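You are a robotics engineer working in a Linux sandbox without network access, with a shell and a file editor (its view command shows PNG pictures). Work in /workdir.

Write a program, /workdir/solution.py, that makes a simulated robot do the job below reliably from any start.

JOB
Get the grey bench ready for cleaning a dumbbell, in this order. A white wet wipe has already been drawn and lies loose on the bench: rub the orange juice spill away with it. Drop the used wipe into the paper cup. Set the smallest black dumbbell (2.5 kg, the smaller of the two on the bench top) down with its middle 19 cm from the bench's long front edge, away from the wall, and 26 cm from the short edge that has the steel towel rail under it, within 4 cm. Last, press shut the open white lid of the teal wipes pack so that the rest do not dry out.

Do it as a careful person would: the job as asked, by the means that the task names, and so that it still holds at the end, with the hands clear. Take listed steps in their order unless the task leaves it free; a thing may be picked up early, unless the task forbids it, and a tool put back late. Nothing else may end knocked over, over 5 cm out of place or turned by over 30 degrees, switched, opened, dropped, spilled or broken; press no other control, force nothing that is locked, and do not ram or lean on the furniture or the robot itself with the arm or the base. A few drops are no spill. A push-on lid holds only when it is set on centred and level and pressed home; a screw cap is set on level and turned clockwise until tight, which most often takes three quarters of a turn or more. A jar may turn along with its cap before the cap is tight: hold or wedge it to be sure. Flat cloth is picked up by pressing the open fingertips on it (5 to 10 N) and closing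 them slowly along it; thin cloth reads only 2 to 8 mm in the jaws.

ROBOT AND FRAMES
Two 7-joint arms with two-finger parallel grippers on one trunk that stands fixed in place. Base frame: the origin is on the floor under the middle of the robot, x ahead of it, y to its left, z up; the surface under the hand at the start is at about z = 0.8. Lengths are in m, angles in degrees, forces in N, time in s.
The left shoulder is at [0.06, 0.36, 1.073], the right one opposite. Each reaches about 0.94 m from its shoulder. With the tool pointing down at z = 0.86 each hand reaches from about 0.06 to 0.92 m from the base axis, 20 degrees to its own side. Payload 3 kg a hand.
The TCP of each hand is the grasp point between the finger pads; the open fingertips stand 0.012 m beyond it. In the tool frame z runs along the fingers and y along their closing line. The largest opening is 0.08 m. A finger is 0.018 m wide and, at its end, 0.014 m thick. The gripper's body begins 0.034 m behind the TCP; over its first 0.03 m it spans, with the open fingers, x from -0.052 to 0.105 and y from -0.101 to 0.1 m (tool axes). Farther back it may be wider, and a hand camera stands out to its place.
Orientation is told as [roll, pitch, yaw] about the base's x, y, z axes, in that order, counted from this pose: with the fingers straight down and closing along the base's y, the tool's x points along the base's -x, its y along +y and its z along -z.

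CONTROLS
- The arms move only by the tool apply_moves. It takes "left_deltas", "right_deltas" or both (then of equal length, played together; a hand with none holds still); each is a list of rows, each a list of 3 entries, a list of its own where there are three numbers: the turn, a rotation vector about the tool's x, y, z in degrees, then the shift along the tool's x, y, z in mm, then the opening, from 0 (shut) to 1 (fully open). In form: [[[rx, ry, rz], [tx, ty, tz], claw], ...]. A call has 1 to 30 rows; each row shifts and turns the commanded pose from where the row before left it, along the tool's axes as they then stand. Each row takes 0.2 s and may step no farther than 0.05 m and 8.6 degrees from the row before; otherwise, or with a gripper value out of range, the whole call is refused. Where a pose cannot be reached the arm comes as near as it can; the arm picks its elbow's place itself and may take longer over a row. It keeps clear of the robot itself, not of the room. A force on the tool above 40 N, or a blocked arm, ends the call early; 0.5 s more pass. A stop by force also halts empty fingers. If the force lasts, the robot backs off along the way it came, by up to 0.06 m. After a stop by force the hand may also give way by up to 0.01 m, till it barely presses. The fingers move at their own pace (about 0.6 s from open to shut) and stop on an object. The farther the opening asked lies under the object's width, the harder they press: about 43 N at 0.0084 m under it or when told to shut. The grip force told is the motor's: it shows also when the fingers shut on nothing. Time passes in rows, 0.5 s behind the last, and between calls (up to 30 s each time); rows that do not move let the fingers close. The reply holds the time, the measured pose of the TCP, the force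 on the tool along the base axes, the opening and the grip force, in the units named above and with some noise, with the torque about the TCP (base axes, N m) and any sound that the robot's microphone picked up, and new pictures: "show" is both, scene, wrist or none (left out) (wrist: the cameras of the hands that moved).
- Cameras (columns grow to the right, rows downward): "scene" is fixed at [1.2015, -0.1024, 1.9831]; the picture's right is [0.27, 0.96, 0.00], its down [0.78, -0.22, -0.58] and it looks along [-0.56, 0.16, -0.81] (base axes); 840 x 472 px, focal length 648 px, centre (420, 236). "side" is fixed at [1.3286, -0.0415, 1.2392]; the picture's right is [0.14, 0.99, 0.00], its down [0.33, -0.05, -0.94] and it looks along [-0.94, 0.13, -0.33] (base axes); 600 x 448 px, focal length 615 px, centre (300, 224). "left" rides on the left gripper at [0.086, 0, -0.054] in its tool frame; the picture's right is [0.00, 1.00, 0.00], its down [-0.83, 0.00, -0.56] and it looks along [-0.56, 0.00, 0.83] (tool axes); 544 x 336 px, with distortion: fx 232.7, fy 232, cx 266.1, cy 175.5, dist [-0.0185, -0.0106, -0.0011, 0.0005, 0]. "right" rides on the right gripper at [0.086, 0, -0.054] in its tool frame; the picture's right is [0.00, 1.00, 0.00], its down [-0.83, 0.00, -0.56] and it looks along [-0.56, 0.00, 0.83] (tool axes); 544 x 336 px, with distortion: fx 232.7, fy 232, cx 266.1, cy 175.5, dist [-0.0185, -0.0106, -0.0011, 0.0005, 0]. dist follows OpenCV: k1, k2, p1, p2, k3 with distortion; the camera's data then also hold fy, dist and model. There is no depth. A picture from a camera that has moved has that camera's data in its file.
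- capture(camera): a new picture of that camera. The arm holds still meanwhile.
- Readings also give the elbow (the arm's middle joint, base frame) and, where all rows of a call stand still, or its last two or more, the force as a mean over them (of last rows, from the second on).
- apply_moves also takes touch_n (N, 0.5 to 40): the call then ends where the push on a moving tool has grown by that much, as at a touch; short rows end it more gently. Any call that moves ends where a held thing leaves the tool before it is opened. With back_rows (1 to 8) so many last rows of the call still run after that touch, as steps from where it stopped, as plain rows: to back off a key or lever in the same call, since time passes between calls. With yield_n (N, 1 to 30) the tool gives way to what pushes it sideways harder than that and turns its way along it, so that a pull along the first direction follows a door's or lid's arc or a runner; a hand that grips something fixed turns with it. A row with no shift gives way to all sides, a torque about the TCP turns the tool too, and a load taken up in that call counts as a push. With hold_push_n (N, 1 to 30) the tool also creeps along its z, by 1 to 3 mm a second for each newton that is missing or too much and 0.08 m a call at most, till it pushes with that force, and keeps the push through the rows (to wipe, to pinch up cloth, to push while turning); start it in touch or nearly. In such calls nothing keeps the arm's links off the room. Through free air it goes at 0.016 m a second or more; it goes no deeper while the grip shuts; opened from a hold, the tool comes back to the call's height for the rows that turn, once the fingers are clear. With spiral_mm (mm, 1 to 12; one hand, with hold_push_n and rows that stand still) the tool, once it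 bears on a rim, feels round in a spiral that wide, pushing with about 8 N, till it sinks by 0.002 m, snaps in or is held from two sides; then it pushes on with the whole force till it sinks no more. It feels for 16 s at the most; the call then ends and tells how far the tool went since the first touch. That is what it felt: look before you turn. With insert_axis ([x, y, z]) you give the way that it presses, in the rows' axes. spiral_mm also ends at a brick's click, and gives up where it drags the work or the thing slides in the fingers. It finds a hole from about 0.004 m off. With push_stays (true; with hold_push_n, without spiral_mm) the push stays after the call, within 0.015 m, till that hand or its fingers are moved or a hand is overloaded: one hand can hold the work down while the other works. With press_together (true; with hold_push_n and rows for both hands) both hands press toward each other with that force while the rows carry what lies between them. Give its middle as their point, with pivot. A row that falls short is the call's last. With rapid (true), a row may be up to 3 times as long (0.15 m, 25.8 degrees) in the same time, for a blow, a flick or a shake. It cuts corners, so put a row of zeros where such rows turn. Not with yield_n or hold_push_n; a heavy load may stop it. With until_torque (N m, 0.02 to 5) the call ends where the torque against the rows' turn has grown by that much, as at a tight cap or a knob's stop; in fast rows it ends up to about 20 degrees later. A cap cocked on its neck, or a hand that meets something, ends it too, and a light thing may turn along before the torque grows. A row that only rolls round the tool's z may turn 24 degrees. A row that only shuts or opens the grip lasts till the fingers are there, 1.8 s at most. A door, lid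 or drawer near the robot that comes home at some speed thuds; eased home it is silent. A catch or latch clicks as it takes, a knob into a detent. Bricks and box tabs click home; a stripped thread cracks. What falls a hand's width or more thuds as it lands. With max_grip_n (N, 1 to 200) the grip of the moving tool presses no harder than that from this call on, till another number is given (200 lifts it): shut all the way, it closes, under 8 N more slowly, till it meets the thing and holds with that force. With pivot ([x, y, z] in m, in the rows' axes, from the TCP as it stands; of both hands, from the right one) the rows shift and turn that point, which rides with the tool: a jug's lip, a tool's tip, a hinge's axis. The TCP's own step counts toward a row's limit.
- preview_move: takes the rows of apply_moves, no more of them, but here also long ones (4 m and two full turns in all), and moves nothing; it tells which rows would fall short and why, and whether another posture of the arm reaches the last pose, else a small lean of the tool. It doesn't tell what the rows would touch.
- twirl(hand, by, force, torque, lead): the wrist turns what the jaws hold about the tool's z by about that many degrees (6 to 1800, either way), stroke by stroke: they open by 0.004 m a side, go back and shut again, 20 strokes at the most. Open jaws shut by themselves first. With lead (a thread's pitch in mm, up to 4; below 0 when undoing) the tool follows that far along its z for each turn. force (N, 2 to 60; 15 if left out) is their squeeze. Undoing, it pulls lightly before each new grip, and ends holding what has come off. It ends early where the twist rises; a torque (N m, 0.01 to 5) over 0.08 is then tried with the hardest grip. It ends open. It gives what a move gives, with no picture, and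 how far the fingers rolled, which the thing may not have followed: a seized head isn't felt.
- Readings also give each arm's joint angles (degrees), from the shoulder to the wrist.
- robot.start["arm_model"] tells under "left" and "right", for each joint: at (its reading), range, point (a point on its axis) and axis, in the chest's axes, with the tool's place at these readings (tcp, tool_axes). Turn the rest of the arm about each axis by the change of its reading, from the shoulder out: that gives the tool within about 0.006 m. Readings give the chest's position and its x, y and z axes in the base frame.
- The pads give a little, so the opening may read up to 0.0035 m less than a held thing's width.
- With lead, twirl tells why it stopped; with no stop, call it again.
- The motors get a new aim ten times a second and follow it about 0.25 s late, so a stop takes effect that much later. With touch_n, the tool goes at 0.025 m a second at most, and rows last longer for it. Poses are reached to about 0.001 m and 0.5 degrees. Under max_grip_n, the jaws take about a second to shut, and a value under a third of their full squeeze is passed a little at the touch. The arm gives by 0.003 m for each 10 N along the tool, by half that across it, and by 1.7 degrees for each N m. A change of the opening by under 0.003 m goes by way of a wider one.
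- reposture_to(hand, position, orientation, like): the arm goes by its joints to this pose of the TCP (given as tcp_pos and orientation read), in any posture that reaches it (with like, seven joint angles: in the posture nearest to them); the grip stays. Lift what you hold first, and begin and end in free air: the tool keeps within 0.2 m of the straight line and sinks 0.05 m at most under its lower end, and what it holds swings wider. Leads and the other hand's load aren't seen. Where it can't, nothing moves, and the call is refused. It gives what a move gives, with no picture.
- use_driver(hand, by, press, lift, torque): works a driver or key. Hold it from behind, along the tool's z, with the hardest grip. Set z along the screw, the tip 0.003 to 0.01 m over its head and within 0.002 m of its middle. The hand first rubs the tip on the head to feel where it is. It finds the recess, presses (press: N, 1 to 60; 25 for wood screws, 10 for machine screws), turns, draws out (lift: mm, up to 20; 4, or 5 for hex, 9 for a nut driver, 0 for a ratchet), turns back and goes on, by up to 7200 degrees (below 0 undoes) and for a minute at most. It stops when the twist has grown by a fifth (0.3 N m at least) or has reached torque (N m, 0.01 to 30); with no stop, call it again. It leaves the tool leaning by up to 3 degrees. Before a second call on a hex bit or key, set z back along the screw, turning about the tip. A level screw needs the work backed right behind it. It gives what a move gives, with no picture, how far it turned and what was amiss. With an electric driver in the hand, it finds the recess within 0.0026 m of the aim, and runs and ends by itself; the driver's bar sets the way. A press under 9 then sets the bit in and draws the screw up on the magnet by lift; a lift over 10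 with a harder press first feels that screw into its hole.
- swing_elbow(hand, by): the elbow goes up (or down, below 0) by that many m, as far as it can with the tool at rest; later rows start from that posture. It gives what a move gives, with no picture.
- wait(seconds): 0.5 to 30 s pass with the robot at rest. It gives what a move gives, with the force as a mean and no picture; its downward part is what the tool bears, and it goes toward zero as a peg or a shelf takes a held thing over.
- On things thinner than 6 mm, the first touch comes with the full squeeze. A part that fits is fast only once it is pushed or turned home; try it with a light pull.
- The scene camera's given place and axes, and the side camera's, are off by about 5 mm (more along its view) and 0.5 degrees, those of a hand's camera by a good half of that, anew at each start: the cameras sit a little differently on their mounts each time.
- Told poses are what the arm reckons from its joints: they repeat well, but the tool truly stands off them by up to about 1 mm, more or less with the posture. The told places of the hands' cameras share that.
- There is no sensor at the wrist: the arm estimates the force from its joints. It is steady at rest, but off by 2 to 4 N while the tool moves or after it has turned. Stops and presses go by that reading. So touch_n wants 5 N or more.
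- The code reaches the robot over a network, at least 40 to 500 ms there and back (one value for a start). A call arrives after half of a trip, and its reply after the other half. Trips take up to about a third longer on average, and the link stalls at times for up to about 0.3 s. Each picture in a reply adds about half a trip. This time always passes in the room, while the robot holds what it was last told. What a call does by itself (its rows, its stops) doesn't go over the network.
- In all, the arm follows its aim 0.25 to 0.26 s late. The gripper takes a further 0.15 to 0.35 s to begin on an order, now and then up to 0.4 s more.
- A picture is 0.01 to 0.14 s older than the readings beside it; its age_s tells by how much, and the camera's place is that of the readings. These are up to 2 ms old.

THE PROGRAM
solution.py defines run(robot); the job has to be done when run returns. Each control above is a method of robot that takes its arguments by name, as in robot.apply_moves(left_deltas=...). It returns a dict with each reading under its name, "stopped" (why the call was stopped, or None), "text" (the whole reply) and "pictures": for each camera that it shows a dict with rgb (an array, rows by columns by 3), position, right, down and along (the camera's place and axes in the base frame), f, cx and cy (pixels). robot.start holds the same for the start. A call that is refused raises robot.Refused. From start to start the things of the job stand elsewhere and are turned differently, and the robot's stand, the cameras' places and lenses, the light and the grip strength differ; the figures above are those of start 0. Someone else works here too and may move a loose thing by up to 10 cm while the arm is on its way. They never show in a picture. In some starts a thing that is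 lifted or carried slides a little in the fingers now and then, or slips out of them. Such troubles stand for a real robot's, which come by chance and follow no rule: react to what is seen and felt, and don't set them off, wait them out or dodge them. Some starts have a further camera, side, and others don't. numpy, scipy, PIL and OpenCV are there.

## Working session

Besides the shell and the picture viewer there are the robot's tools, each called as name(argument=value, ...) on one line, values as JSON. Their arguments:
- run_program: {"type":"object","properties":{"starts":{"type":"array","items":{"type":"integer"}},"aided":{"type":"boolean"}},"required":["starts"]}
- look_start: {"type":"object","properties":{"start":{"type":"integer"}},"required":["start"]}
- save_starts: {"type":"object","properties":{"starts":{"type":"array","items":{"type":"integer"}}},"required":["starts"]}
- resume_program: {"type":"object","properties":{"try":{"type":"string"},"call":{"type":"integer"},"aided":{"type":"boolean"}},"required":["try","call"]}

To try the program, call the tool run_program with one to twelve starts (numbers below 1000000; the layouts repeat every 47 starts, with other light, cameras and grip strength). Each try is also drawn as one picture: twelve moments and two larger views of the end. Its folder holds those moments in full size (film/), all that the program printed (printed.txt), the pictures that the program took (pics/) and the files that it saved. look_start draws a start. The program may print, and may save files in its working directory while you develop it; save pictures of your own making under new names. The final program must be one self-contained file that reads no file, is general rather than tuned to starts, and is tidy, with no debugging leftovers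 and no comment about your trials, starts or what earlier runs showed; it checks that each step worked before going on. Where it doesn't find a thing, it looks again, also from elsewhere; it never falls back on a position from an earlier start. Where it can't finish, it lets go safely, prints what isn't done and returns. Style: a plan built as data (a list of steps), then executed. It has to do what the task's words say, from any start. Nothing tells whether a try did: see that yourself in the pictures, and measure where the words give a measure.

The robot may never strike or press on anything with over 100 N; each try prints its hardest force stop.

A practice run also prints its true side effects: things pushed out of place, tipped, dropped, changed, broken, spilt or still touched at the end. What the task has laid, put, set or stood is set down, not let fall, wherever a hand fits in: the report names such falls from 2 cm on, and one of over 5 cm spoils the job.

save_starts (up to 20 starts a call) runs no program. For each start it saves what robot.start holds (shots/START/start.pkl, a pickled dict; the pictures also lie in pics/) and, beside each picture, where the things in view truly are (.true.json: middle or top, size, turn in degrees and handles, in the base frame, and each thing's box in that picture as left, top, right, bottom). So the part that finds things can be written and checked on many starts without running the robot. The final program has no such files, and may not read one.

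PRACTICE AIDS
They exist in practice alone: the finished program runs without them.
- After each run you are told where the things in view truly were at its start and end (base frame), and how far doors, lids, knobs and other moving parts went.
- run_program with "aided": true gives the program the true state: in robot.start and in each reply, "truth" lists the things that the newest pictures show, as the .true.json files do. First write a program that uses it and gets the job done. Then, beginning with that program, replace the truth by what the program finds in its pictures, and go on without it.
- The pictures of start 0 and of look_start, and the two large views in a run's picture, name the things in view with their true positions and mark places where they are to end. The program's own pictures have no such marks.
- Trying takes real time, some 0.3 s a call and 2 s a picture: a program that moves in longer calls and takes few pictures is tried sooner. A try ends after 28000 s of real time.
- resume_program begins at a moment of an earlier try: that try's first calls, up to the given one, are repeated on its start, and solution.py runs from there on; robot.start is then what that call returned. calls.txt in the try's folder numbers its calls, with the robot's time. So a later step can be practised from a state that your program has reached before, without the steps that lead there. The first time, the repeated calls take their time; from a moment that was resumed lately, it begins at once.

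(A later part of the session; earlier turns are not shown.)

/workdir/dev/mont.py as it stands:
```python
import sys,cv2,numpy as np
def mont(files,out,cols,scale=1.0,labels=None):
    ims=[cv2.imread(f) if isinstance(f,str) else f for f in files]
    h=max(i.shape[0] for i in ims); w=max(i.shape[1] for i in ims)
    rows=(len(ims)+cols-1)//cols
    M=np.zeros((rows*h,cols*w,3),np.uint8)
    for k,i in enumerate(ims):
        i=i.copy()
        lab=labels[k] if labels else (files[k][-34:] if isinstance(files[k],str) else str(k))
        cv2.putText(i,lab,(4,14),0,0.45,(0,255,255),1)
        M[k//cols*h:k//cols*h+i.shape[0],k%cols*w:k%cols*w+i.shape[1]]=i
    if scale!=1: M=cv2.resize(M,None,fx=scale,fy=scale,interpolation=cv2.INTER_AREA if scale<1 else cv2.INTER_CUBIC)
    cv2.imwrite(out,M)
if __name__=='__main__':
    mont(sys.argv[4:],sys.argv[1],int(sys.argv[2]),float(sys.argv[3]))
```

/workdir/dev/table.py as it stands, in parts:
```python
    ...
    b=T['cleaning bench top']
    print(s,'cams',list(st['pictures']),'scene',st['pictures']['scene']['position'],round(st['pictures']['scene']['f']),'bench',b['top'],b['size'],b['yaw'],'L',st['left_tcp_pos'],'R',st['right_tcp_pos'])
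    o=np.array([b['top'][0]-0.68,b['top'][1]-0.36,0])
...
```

View /workdir/view/a.png

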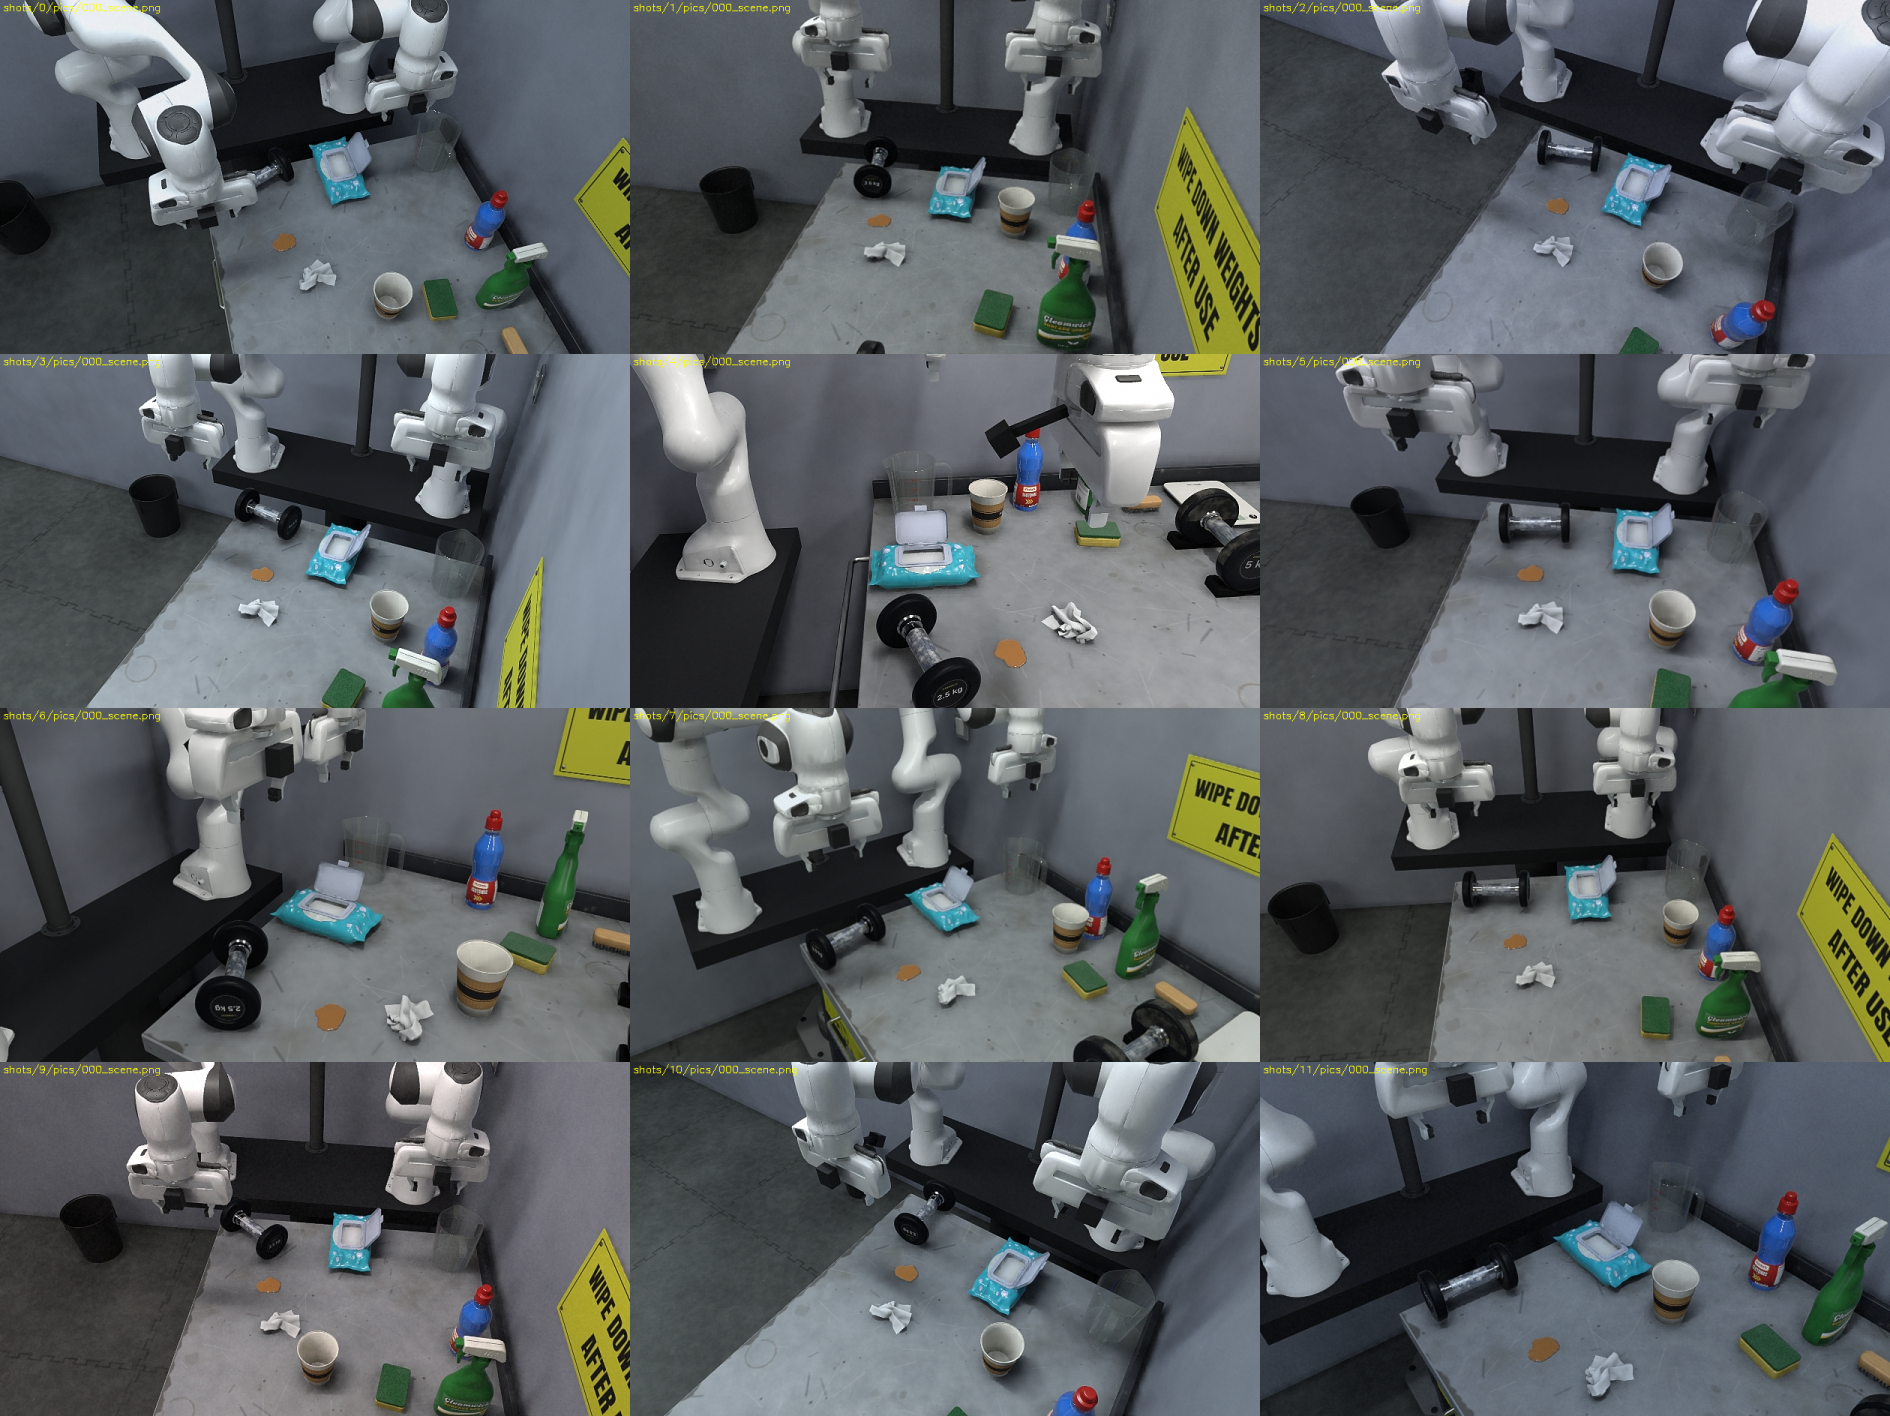

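```bash
cd /workdir; python3 dev/mont.py view/a.png 3 1 $(for s in 0 1 2 3 6 12; do echo shots/$s/pics/000_right.png shots/$s/pics/000_left.png; done); python3 dev/mont.py view/b.png 1 2 shots/4/pics/000_scene.png
```

```text
(no output)
```

View /workdir/view/a.png

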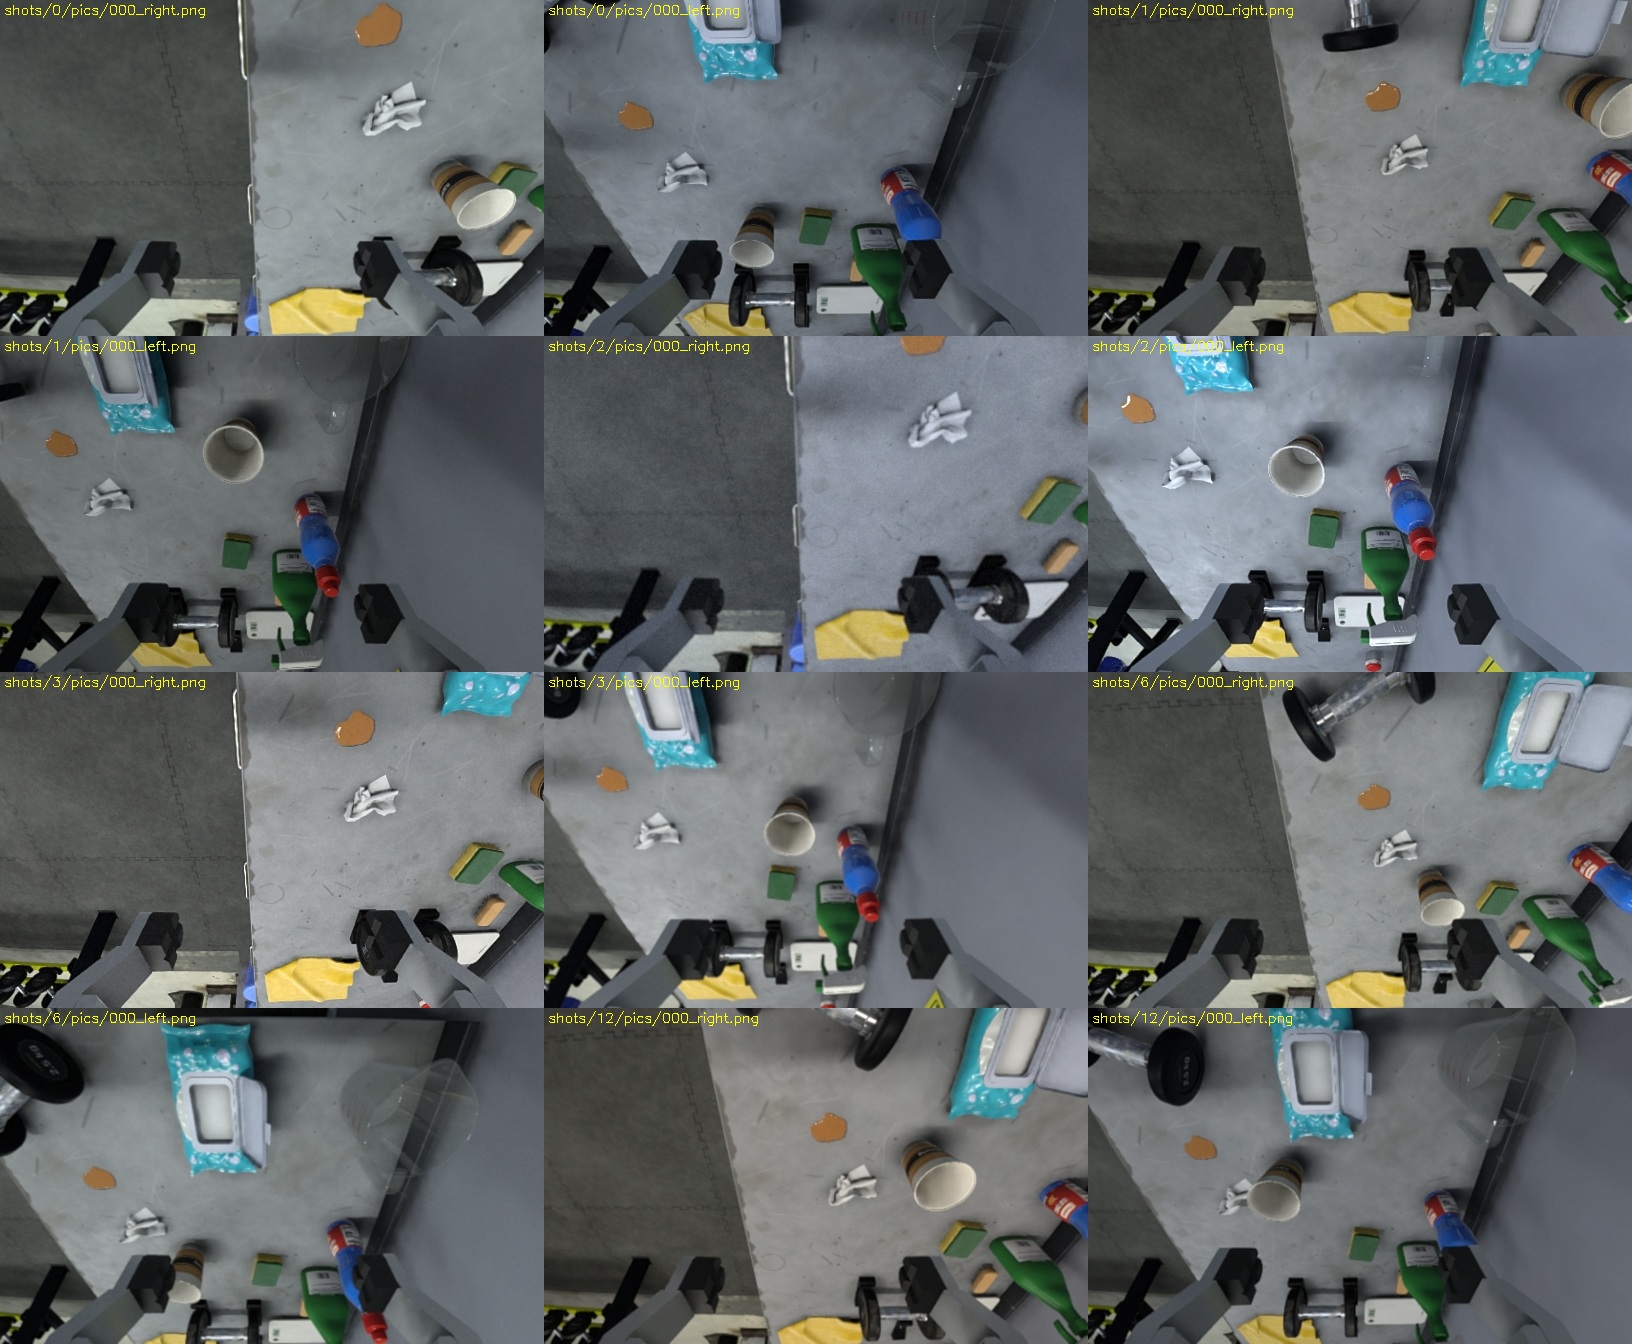

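View /workdir/view/b.png

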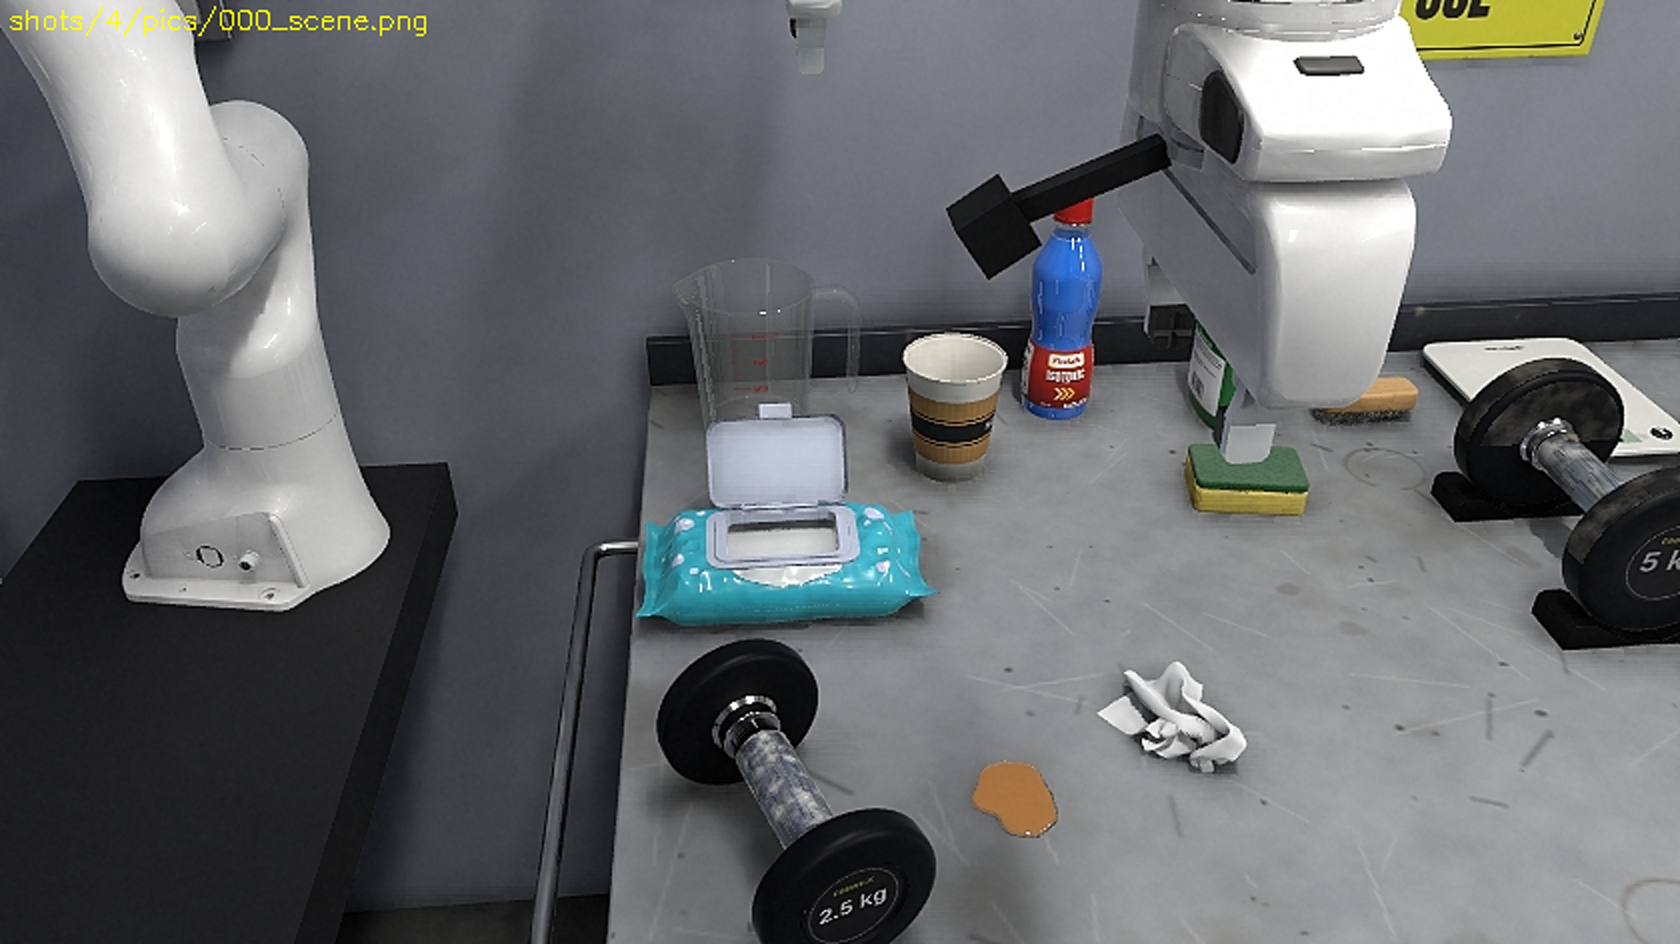

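```bash
cd /workdir; cat > dev/util.py <<'E'
import json,pickle,glob,os,numpy as np,cv2
from scipy.spatial.transform import Rotation as Rot
np.set_printoptions(precision=4,suppress=True,linewidth=200)
R0=np.diag([-1.,1,-1])
def toolR(o): return Rot.from_euler('xyz',o,degrees=True).as_matrix()@R0
def start(s): return pickle.load(open(f'/workdir/shots/{s}/start.pkl','rb'))
def truth(s):
    T={}
    for f in glob.glob(f'/workdir/shots/{s}/pics/*.true.json'):
        for t in json.load(open(f))['things']: T[t['name']]=t
    return T
def loadpic(f):
    p=json.load(open(f[:-4]+'.json')); p['rgb']=cv2.imread(f)[:,:,::-1].copy(); return p
def proj(p,P):
    d=np.asarray(P,float)-p['position']
    x=d@np.array(p['right']);y=d@np.array(p['down']);z=d@np.array(p['along'])
    x=x/z;y=y/z
    if 'dist' in p:
        k1,k2,p1,p2,k3=p['dist'];r=x*x+y*y;k=1+k1*r+k2*r*r+k3*r**3
        x,y=x*k+2*p1*x*y+p2*(r+2*x*x),y*k+p1*(r+2*y*y)+2*p2*x*y
    return np.stack([p['f']*x+p['cx'],p.get('fy',p['f'])*y+p['cy']],-1)
def ray(p,uv):
    uv=np.atleast_2d(np.array(uv,float))
    K=np.array([[p['f'],0,p['cx']],[0,p.get('fy',p['f']),p['cy']],[0,0,1]])
    n=cv2.undistortPoints(uv[:,None],K,np.array(p.get('dist',[0]*5),float))[:,0]
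    return n[:,:1]*p['right']+n[:,1:]*p['down']+np.array(p['along'])
def onplane(p,uv,n,p0):
    d=ray(p,uv);t=((np.array(p0)-p['position'])@n)/(d@n);return p['position']+d*t[:,None]
def ortho(p,O,U,V,nu,nv,step):
    u,v=np.meshgrid(np.arange(nu)*step,np.arange(nv)*step)
    P=np.array(O)+u[...,None]*np.array(U)+v[...,None]*np.array(V)
    uv=proj(p,P).astype(np.float32)
    return cv2.remap(p['rgb'],uv[...,0],uv[...,1],cv2.INTER_CUBIC)[:,:,::-1].copy()
def grid(im,step,every,u0,v0,su=1,sv=1):
    n=int(round(every/step))
    ov=im.copy()
    for i in range(0,im.shape[1],n): cv2.line(ov,(i,0),(i,im.shape[0]),(0,255,0),1)
    for j in range(0,im.shape[0],n): cv2.line(ov,(0,j),(im.shape[1],j),(0,255,0),1)
    im=cv2.addWeighted(im,.75,ov,.25,0)
    for i in range(0,im.shape[1],n): cv2.putText(im,'%d'%round(1000*(u0+su*i*step)),(i+1,im.shape[0]-4),0,.35,(0,255,255),1)
    for j in range(0,im.shape[0],n): cv2.putText(im,'%d'%round(1000*(v0+sv*j*step)),(1,j+10),0,.35,(0,255,255),1)
    return im
E
cat > dev/t1.py <<'E'
import sys; sys.path.insert(0,'dev')
from util import *; from mont import mont
ims=[];labs=[]
for s,h in ((4,'right'),(14,'right'),(19,'right'),(6,'right'),(12,'right'),(6,'left')):
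    st=start(s);p=st['pictures']['scene'];t=np.array(st[h+'_tcp_pos'])
    im=ortho(p,t+[-0.14,0,0.2],[1,0,0],[0,0,-1],520,460,0.0005)
    ims.append(grid(im,0.0005,0.02,0.14,0.2,-1,-1));labs.append(f'{s} {h} {p["position"]-t}')
mont(ims,'view/a.png',3,1,labs)
ims=[];labs=[]
for s,c in ((4,'scene'),(5,'scene'),(6,'left'),(6,'right'),(6,'scene'),(18,'right')):
    st=start(s);p=st['pictures'][c];b=truth(s)['cleaning bench top']['top']
    o=np.array([b[0]-0.68,b[1]-0.36,0.8])
    im=ortho(p,o+[-0.1,-0.1,0],[0,1,0],[1,0,0],600,520,0.001)
    ims.append(grid(im,0.001,0.04,-0.1,-0.1));labs.append(f'{s} {c}')
mont(ims,'view/b.png',3,1,labs)
E
python3 dev/t1.py
```

```text
(no output)
```

View /workdir/view/a.png

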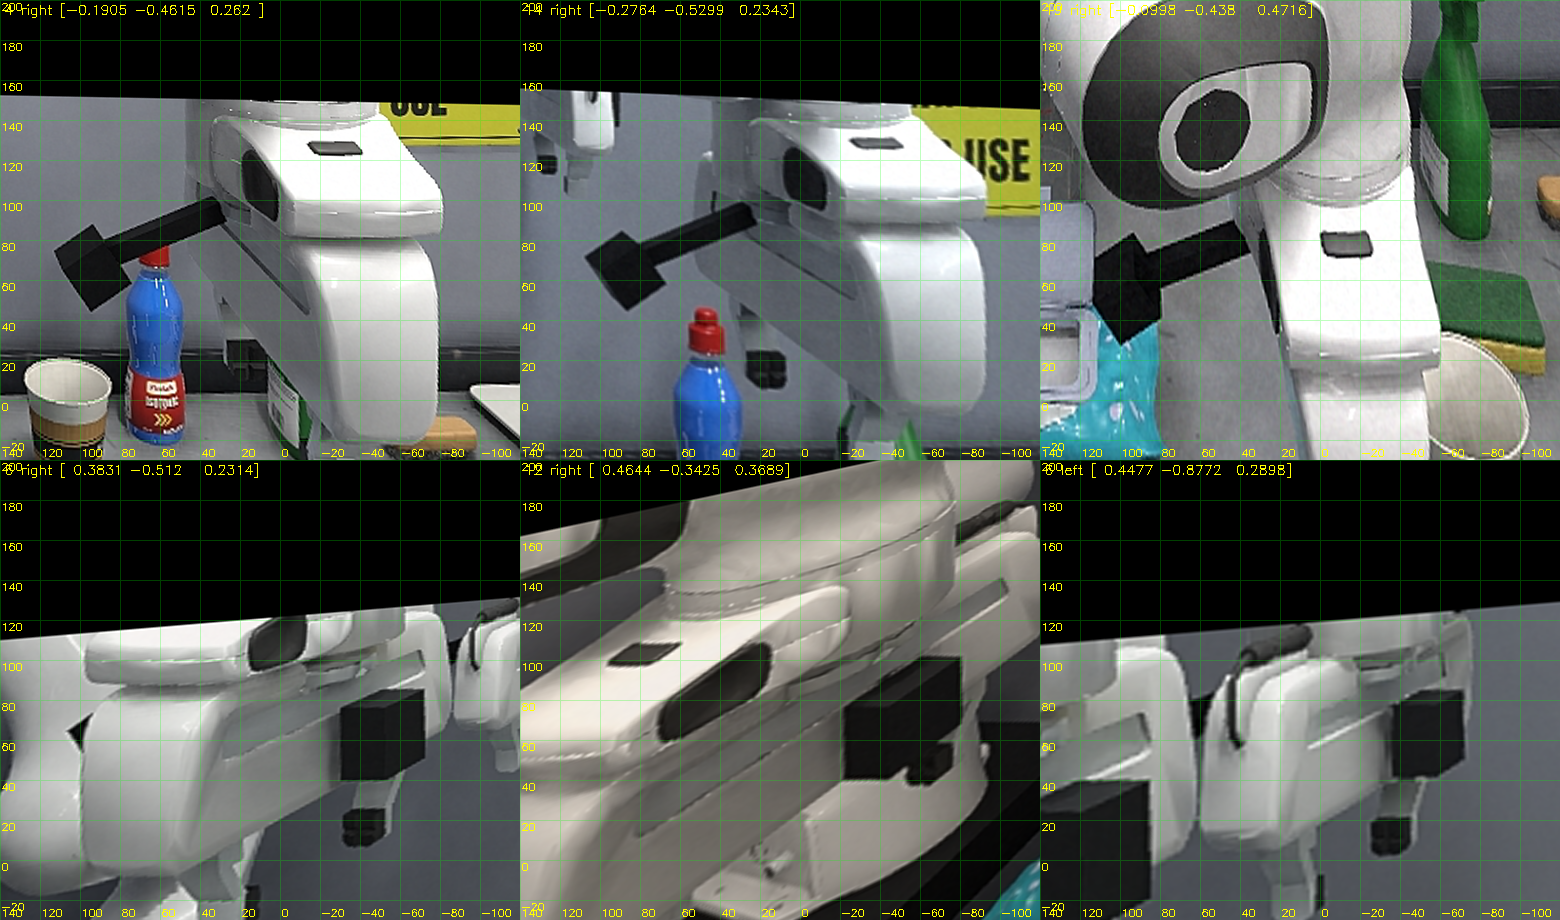

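View /workdir/view/b.png

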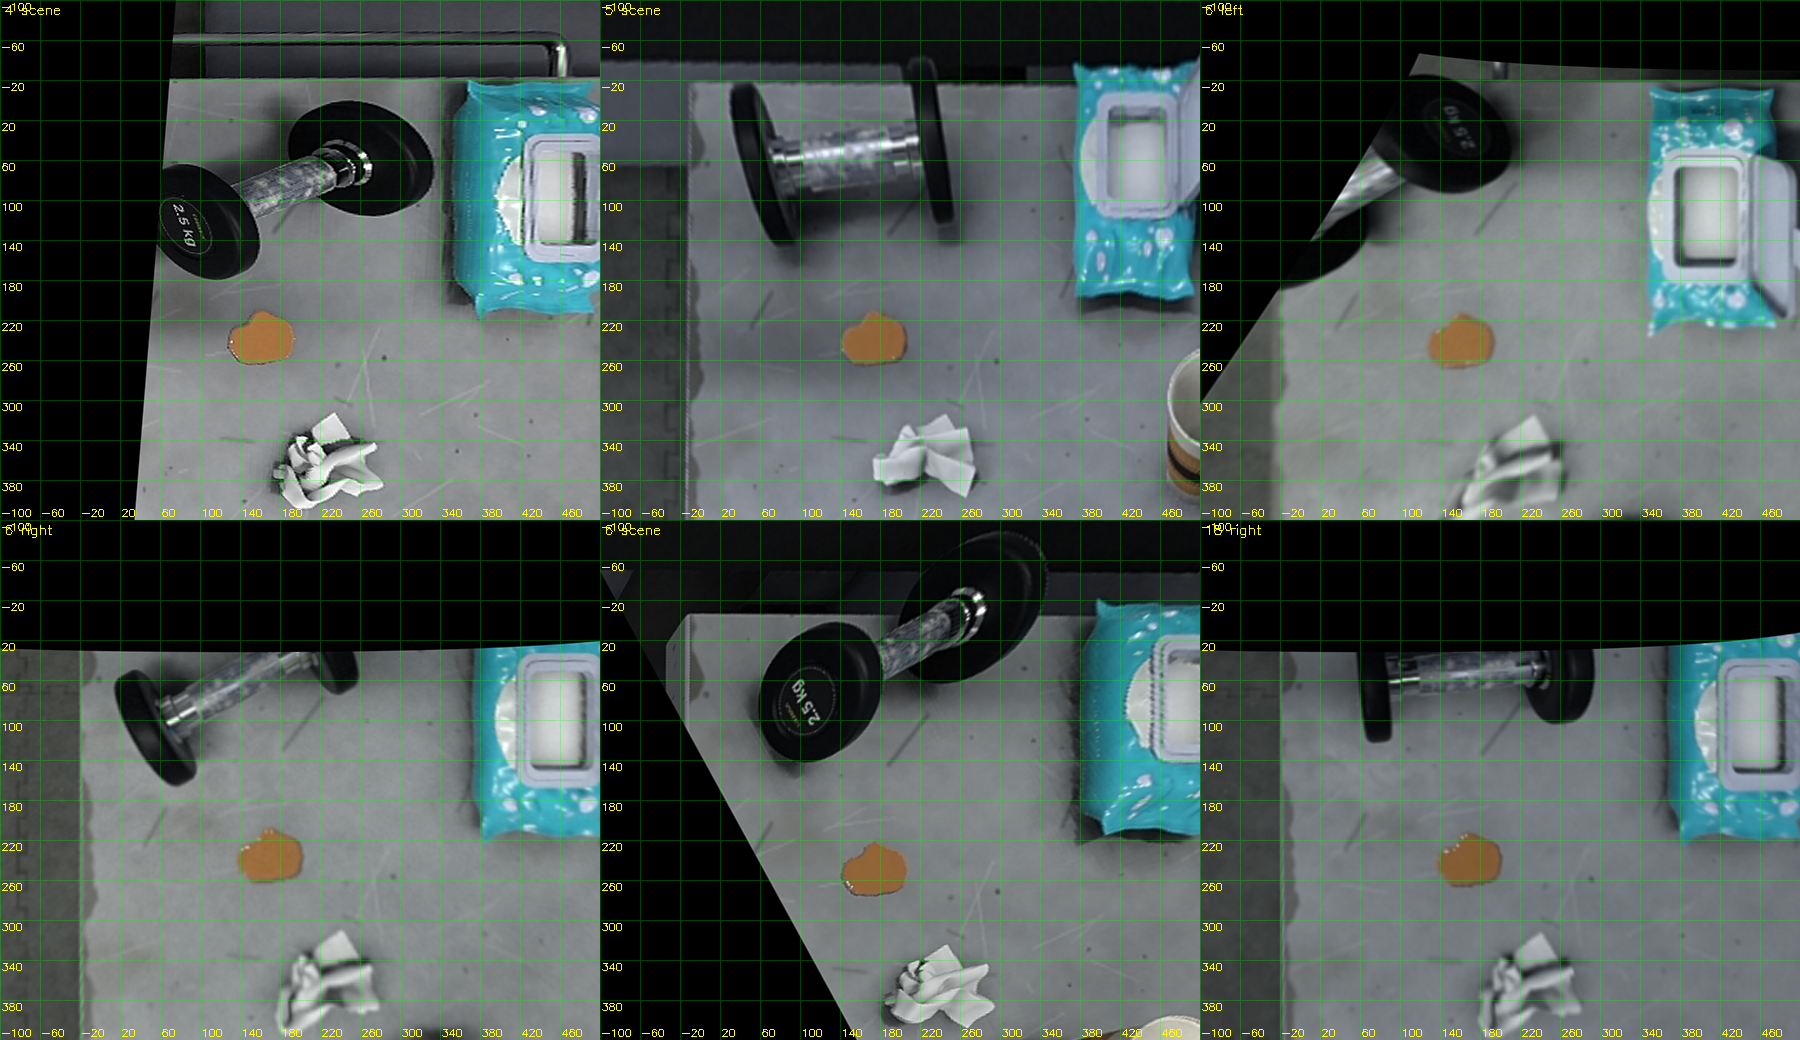

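```bash
cd /workdir; cat > dev/base0.py <<'E'
import numpy as np, cv2, pickle
from scipy.spatial.transform import Rotation as Rot
np.set_printoptions(precision=4,suppress=True,linewidth=200)
DOWN=np.diag([-1.,1,-1])
def rot(roll=0,pitch=0,yaw=0): return Rot.from_euler('xyz',[roll,pitch,yaw],degrees=True).as_matrix()@DOWN
class Hand:
    def __init__(s,robot,side):
        s.robot=robot;s.side=side;s.take(robot.start);s.claw=min(1,s.width/0.08)
    def take(s,r):
        s.last=r;s.p=np.array(r[s.side+'_tcp_pos']);s.R=rot(*r[s.side+'_orientation']);s.width=r[s.side+'_width'];s.F=np.array(r[s.side+'_contact_force'])
    def rows(s,way,step=0.04,turn=8):
        p,R=s.p,s.R;out=[]
        for w in way:
            q=np.array(w[0],float);Q=w[1] if len(w)>1 and w[1] is not None else R
            rv=Rot.from_matrix(R.T@Q).as_rotvec(degrees=True)
            n=max(1,int(np.ceil(max(np.linalg.norm(q-p)/step,np.linalg.norm(rv)/turn))))
            for i in range(n):
                out.append([(rv/n).tolist(),(R.T@(q-p)/n*1000).tolist(),s.claw])
                R=R@Rot.from_rotvec(rv/n,degrees=True).as_matrix()
            p,R=q,Q
        return out
    def send(s,rows,tag='',**kw):
        for i in range(0,len(rows),30):
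            r=s.robot.apply_moves(**{s.side+'_deltas':rows[i:i+30]},**kw);s.take(r)
            print(f"{tag} t={r['time']} {s.side} p={s.p} o={r[s.side+'_orientation']} F={s.F} T={r[s.side+'_torque']} w={s.width} g={r[s.side+'_finger_force']} stop={r['stopped']}",{k:v for k,v in r.items() if not k.startswith(('left','right','chest')) and k not in('text','pictures','time','stopped','truth')})
            if r['stopped']: break
        return r
    def go(s,p,R=None,step=0.04,turn=8,tag='',**kw):
        return s.send(s.rows([(p,R)],step,turn),tag+f' ->{np.array(p)}',**kw)
    def grip(s,claw,n=4,**kw):
        s.claw=claw;return s.send([[[0,0,0],[0,0,0],claw]]*n,'grip',**kw)
def things(r): return {t['name']:t for t in r['truth']}
CAM=np.array([0.086,0,-0.054]); ALONG=np.array([-0.5616,0,0.8274])
def eye_pose(eye,target,yaw=None):
    a=np.array(target,float)-eye;a/=np.linalg.norm(a)
    if yaw is None: yaw=np.degrees(np.arctan2(a[1],a[0]))
    R=rot(0,0,yaw);b=R@ALONG;ax=np.cross(b,a);ang=np.arctan2(np.linalg.norm(ax),b@a)
    R=Rot.from_rotvec(ax/max(np.linalg.norm(ax),1e-9)*ang).as_matrix()@R
    return np.array(eye)-R@CAM,R
E
cat > dev/e1.py <<'E'
def run(robot):
    L,R=Hand(robot,'left'),Hand(robot,'right')
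    T=things(robot.start); b=T['cleaning bench top']['top']; o=np.array([b[0]-0.70,b[1]-0.38,0.8])
    w=np.array(T['drawn wet wipe']['centre']); sp=o+[0.257,0.188,0]
    R.go(*eye_pose(o+[0.10,0.10,0.38],o+[0.12,0.12,0],0),show='wrist')
    L.go(*eye_pose(o+[0.15,0.50,0.38],o+[0.2,0.5,0],0),show='wrist')
    print(robot.preview_move(left_deltas=[[[0,0,0],[-500,0,0],1]])['text'])
    R.go(*eye_pose(o+[0.22,-0.10,0.16],o+[0.32,0.22,0.02]),show='wrist')
    L.go([w[0],w[1],1.10],rot(0,0,0))
    L.go([w[0],w[1],0.92],rot(0,0,0),show='wrist')
    L.go([w[0],w[1],0.85],show='wrist')
    r=L.go([w[0],w[1],0.80],step=0.005,touch_n=6,show='wrist');print(r['text'])
    robot.capture(camera='right')
    r=L.go(L.p+[0,0,0.003]);print(r['text'])
    L.send([[[0,0,0],[0,0,0],c] for c in np.linspace(1,0,8)]);L.grip(0,show='wrist')
    robot.capture(camera='right')
    L.go(L.p+[0,0,0.10],step=0.015,show='wrist')
    r=robot.capture(camera='right');print(r['text'],things(r).get('drawn wet wipe'))
    L.go([sp[0]+0.01,sp[1],L.p[2]],step=0.02)
    r=L.go([sp[0]+0.01,sp[1],0.80],step=0.005,touch_n=6,show='wrist')
    robot.capture(camera='right')
    L.go(L.p+[0,0,0.10],step=0.015,show='wrist')
    r=robot.capture(camera='right');print(r['text'],things(r).get('drawn wet wipe'))
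E
cat dev/base0.py dev/e1.py > solution.py
```

```text
(no output)
```

run_program(starts=[0], aided=true)

```text
start 0: the program ran to its end; ended at 44 s after 20 calls; force stops 0; side effects: drawn wipe is still touched; drawn wipe was laid on the spill, not wiped over it; picture: runs/003_start0/film.png
truly, at the start (base frame, m): drawn wet wipe middle [0.705, 0.044, 0.812], its own corners [[0.672, 0.033, 0.811], [0.715, 0.006, 0.804], [0.737, 0.092, 0.8], [0.653, 0.071, 0.8]], 25% lying open; paper cup middle [0.828, 0.201, 0.856], turned 13.0 degrees; short two and a half kilo dumbbell middle [0.39, -0.027, 0.854], turned -159.0 degrees; cleaning bench top top [1.02, 0.19, 0.8], turned -90.0 degrees; rack wipes pack lid middle [0.401, 0.27, 0.88], turned to 120.1 degrees (shut 0.0, open 150.0); measuring jug middle [0.44, 0.495, 0.872], turned 0.0 degrees; wet wipe middle [0.402, 0.21, 0.834], its own corners [[0.322, 0.228, 0.833], [0.322, 0.192, 0.834], [0.482, 0.192, 0.834], [0.482, 0.228, 0.833]], 40% lying open; wipes pack middle [0.401, 0.21, 0.823], turned -90.0 degrees; sports drink bottle middle [0.72, 0.5, 0.917], turned 0.0 degrees; spray bottle trigger middle [0.88, 0.433, 1.025], turned to -0.0 degrees (shut 0.0, open 20.0)
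truly, at the end (base frame, m): drawn wet wipe middle [0.59, -0.002, 0.91], its own corners [[0.559, -0.003, 0.903], [0.599, -0.004, 0.902], [0.626, 0.014, 0.896], [0.548, -0.016, 0.886]], 9% lying open; paper cup middle [0.828, 0.201, 0.856], turned 13.0 degrees; short two and a half kilo dumbbell middle [0.39, -0.027, 0.854], turned -159.0 degrees; cleaning bench top top [1.02, 0.19, 0.8], turned -90.0 degrees; rack wipes pack lid middle [0.401, 0.27, 0.88], turned to 120.1 degrees (shut 0.0, open 150.0); left bench drawer middle [0.597, -0.02, 0.66], slid to 0.0 (shut 0.0, open 0.36); wet wipe middle [0.402, 0.21, 0.834], its own corners [[0.322, 0.228, 0.833], [0.322, 0.192, 0.834], [0.482, 0.192, 0.834], [0.482, 0.228, 0.833]], 40% lying open; wipes pack middle [0.401, 0.21, 0.823], turned -90.0 degrees; sponge middle [0.85, 0.33, 0.816]
truly, parts that move: rack wipes pack lid turns from 0 (shut) to 150 (open) degrees: 120.1 at the start, 120.1 to 120.1 on the way, 120.1 at the end; spray bottle trigger turns from 0 (shut) to 20 (open) degrees: -0 at the start, -0 to -0 on the way, -0 at the end; left bench drawer slides from 0 (shut) to 360 (open) mm: 0 at the start, 0 to 0 on the way, 0 at the end; middle bench drawer slides from 0 (shut) to 360 (open) mm: 0 at the start, 0 to 0 on the way, 0 at the end
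ntact_force: [0.8, -0.2, 0.0]
left_torque: [0.2, 0.15, 0.03]
left_width: 0.0799
left_finger_force: 0.1
left_joint angles: [18.8, 48.6, 9.2, 84.3, -9.5, 47.6, 31.0]
left_elbow: [0.3311, 0.2539, 1.2209]
right_tcp_pos: [0.5705, -0.1928, 0.9612]
right_orientation: [0.2, -33.1, 72.4]
right_contact_force: [0.8, 0.2, 0.1]
right_torque: [-0.09, 0.27, 0.21]
right_width: 0.0799
right_finger_force: 0.0
right_joint angles: [11.3, 3.3, 2.8, 136.2, 54.6, 34.7, -102.9]
right_elbow: [0.157, -0.3362, 1.384]
left joints allow a turn about the tool's z of: [260.0, -110.0]
chest position: [0.0001, -0.0, 1.0729]
chest axes: [[1.0, 0.0, 0.0], [0.0, 1.0, 0.0], [0.0, 0.0, 1.0]]
 t=30.0 left p=[0.7044 0.0439 0.8165] o=[-0.1, -0.2, -0.3] F=[ 0.7 -0.1  0.4] T=[0.11, 0.21, -0.09] w=0.0032 g=43.1 stop=None {}
grip t=31.4 left p=[0.7044 0.0439 0.8165] o=[-0.1, -0.2, -0.3] F=[ 0.9 -0.3  0.2] T=[0.16, 0.23, -0.05] w=0.0032 g=43.1 stop=None {}
 ->[0.7044 0.0439 0.9165] t=33.7 left p=[0.7044 0.0441 0.9162] o=[0.0, -0.2, -0.3] F=[ 0.4 -2.4 -0.4] T=[0.3, 0.17, 0.03] w=0.0032 g=43.3 stop=None {}
taken {'name': 'drawn wet wipe', 'centre': [0.707, 0.046, 0.912], 'corners': [[0.745, 0.061, 0.903], [0.679, 0.073, 0.909], [0.655, 0.054, 0.897], [0.734, 0.032, 0.921]], 'top_z': 0.937, 'own_corners': [[0.676, 0.046, 0.905], [0.716, 0.043, 0.903], [0.745, 0.061, 0.903], [0.655, 0.054, 0.897]], 'lies_open': 0.11}
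 ->[ 0.587  -0.002   0.9162] t=35.9 left p=[ 0.588  -0.0017  0.9176] o=[0.0, 0.0, -0.3] F=[ 0.  -0.7 -0.3] T=[0.14, -0.05, -0.15] w=0.0032 g=42.8 stop=None {}
 ->[ 0.587 -0.002  0.8  ] t=41.2 left p=[ 0.5891 -0.0029  0.8153] o=[0.0, 0.0, -0.3] F=[-0.4 -0.8  1.2] T=[0.04, 0.09, 0.02] w=0.0032 g=43.0 stop=stopped in row 23 (left hand): the force on the tool changed by as much as was asked; the commanded pose now lies on the row's line, as far along as the tool got {'stopped in row 23 (left hand)': "the force on the tool changed by as much as was asked; the commanded pose now lies on the row's line, as far along as the tool got"}
 ->[ 0.5891 -0.0029  0.9153] t=43.4 left p=[ 0.5877 -0.0025  0.9151] o=[0.0, 0.1, -0.3] F=[-1.4  1.  -0.6] T=[-0.2, 0.2, 0.12] w=0.0032 g=43.1 stop=None {}
taken {'name': 'drawn wet wipe', 'centre': [0.59, -0.002, 0.91], 'corners': [[0.618, -0.015, 0.92], [0.626, 0.014, 0.896], [0.561, 0.024, 0.901], [0.547, -0.016, 0.886]], 'top_z': 0.936, 'own_corners': [[0.559, -0.003, 0.903], [0.599, -0.004, 0.902], [0.626, 0.014, 0.896], [0.547, -0.016, 0.886]], 'lies_open': 0.09}
```

```bash
cd /workdir; ls runs/003_start0 runs/003_start0/*/ | head -80 | tr '\n' ' '; cat runs/003_start0/calls.txt | cut -c1-200; grep -v '^\(left\|right\|chest\)' runs/003_start0/printed.txt | cut -c1-420 | head -24; python3 dev/mont.py view/a.png 3 1 runs/003_start0/pics/*.png
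```

```text
runs/003_start0: calls.txt film film.png pics printed.txt solution.py  runs/003_start0/film/: 00_0s.png 01_7s.png 02_7s.png 03_12s.png 04_12s.png 05_30s.png 06_30s.png 07_36s.png 08_36s.png 09_41s.png 10_41s.png 11_44s.png  runs/003_start0/pics/: 000_left.json 000_left.png 000_right.json 000_right.png 000_scene.json 000_scene.png 000_side.json 000_side.png 001_right.json 001_right.png 002_left.json 002_left.png 004_right.json 004_right.png 007_left.json 007_left.png 008_left.json 008_left.png 010_left.json 010_left.png 011_right.json 011_right.png 015_left.json 015_left.png 016_right.json 016_right.png 017_left.json 017_left.png 018_right.json 018_right.png 021_left.json 021_left.png 023_right.json 023_right.png 024_left.json 024_left.png 025_right.json 025_right.png 1 1.8 s apply_moves
2 3.3 s apply_moves
3 3.5 s preview_move
4 6.6 s apply_moves
5 9.1 s apply_moves
6 10.7 s apply_moves
7 11.9 s apply_moves
8 14.5 s apply_moves
9 14.7 s capture
10 15.6 s apply_moves
11 30.0 s apply_moves
12 31.4 s apply_moves
13 31.6 s capture
14 33.7 s apply_moves
15 33.8 s capture
16 35.9 s apply_moves
17 41.2 s apply_moves
18 41.3 s capture
19 43.4 s apply_moves
20 43.6 s capture
 ->[ 0.4656 -0.0845  1.0895] t=1.8 right p=[ 0.4649 -0.0846  1.0898] o=[3.4, 30.9, 2.8] F=[0.5 0.4 2.6] T=[-0.03, -0.22, 0.17] w=0.0799 g=0.1 stop=None {}
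 ->[0.5226 0.31   1.0931] t=3.3 left p=[0.5219 0.31   1.0939] o=[-0.1, 26.8, -0.1] F=[-1.4 -1.2  2.6] T=[-0.1, -0.33, -0.08] w=0.0799 g=0.0 stop=None {}
 ->[ 0.5703 -0.1931  0.9618] t=6.6 right p=[ 0.5707 -0.1929  0.9612] o=[0.2, -33.1, 72.4] F=[ 1.3  0.7 -1.4] T=[-0.15, 0.46, 0.28] w=0.0799 g=0.1 stop=None {}
 ->[0.705 0.044 1.1  ] t=9.1 left p=[0.7065 0.0455 1.0995] o=[0.2, 0.0, 0.3] F=[-1.   0.   1.3] T=[-0.23, -0.17, -0.04] w=0.0799 g=0.1 stop=None {}
 ->[0.705 0.044 0.92 ] t=10.7 left p=[0.7056 0.0429 0.9198] o=[-0.1, -0.3, -0.3] F=[-1.4 -2.5  0.2] T=[0.19, -0.18, -0.08] w=0.0799 g=0.0 stop=None {}
 ->[0.705 0.044 0.85 ] t=11.9 left p=[0.7036 0.0441 0.8494] o=[0.0, -0.2, -0.3] F=[-0.5  0.2  0.1] T=[-0.11, -0.14, 0.03] w=0.0799 g=0.0 stop=None {}
 ->[0.705 0.044 0.8  ] t=14.5 left p=[0.7047 0.0439 0.8133] o=[0.0, -0.2, -0.3] F=[ 0.6 -0.6  0.5] T=[0.18, 0.27, -0.02] w=0.0799 g=0.0 stop=stopped in row 9 (left hand): the force on the tool changed by as much as was asked; the commanded pose now lies on the row's line, as far along as the tool got {'stopped in row 9 (left hand)': "the force on the tool changed by as much as was asked; the commanded pose now lies o
time: 14.5
stopped in row 9 (left hand): the force on the tool changed by as much as was asked; the commanded pose now lies on the row's line, as far along as the tool got
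 ->[0.7047 0.0439 0.8163] t=15.6 left p=[0.7044 0.0439 0.8165] o=[0.0, -0.2, -0.3] F=[ 0.8 -0.2  0. ] T=[0.2, 0.15, 0.03] w=0.0799 g=0.1 stop=None {}
time: 15.6
 t=30.0 left p=[0.7044 0.0439 0.8165] o=[-0.1, -0.2, -0.3] F=[ 0.7 -0.1  0.4] T=[0.11, 0.21, -0.09] w=0.0032 g=43.1 stop=None {}
grip t=31.4 left p=[0.7044 0.0439 0.8165] o=[-0.1, -0.2, -0.3] F=[ 0.9 -0.3  0.2] T=[0.16, 0.23, -0.05] w=0.0032 g=43.1 stop=None {}
 ->[0.7044 0.0439 0.9165] t=33.7 left p=[0.7044 0.0441 0.9162] o=[0.0, -0.2, -0.3] F=[ 0.4 -2.4 -0.4] T=[0.3, 0.17, 0.03] w=0.0032 g=43.3 stop=None {}
taken {'name': 'drawn wet wipe', 'centre': [0.707, 0.046, 0.912], 'corners': [[0.745, 0.061, 0.903], [0.679, 0.073, 0.909], [0.655, 0.054, 0.897], [0.734, 0.032, 0.921]], 'top_z': 0.937, 'own_corners': [[0.676, 0.046, 0.905], [0.716, 0.043, 0.903], [0.745, 0.061, 0.903], [0.655, 0.054, 0.897]], 'lies_open': 0.11}
 ->[ 0.587  -0.002   0.9162] t=35.9 left p=[ 0.588  -0.0017  0.9176] o=[0.0, 0.0, -0.3] F=[ 0.  -0.7 -0.3] T=[0.14, -0.05, -0.15] w=0.0032 g=42.8 stop=None {}
 ->[ 0.587 -0.002  0.8  ] t=41.2 left p=[ 0.5891 -0.0029  0.8153] o=[0.0, 0.0, -0.3] F=[-0.4 -0.8  1.2] T=[0.04, 0.09, 0.02] w=0.0032 g=43.0 stop=stopped in row 23 (left hand): the force on the tool changed by as much as was asked; the commanded pose now lies on the row's line, as far along as the tool got {'stopped in row 23 (left hand)': "the force on the tool changed by as much as was asked; the commanded pose now
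 ->[ 0.5891 -0.0029  0.9153] t=43.4 left p=[ 0.5877 -0.0025  0.9151] o=[0.0, 0.1, -0.3] F=[-1.4  1.  -0.6] T=[-0.2, 0.2, 0.12] w=0.0032 g=43.1 stop=None {}
taken {'name': 'drawn wet wipe', 'centre': [0.59, -0.002, 0.91], 'corners': [[0.618, -0.015, 0.92], [0.626, 0.014, 0.896], [0.561, 0.024, 0.901], [0.547, -0.016, 0.886]], 'top_z': 0.936, 'own_corners': [[0.559, -0.003, 0.903], [0.599, -0.004, 0.902], [0.626, 0.014, 0.896], [0.547, -0.016, 0.886]], 'lies_open': 0.09}
```

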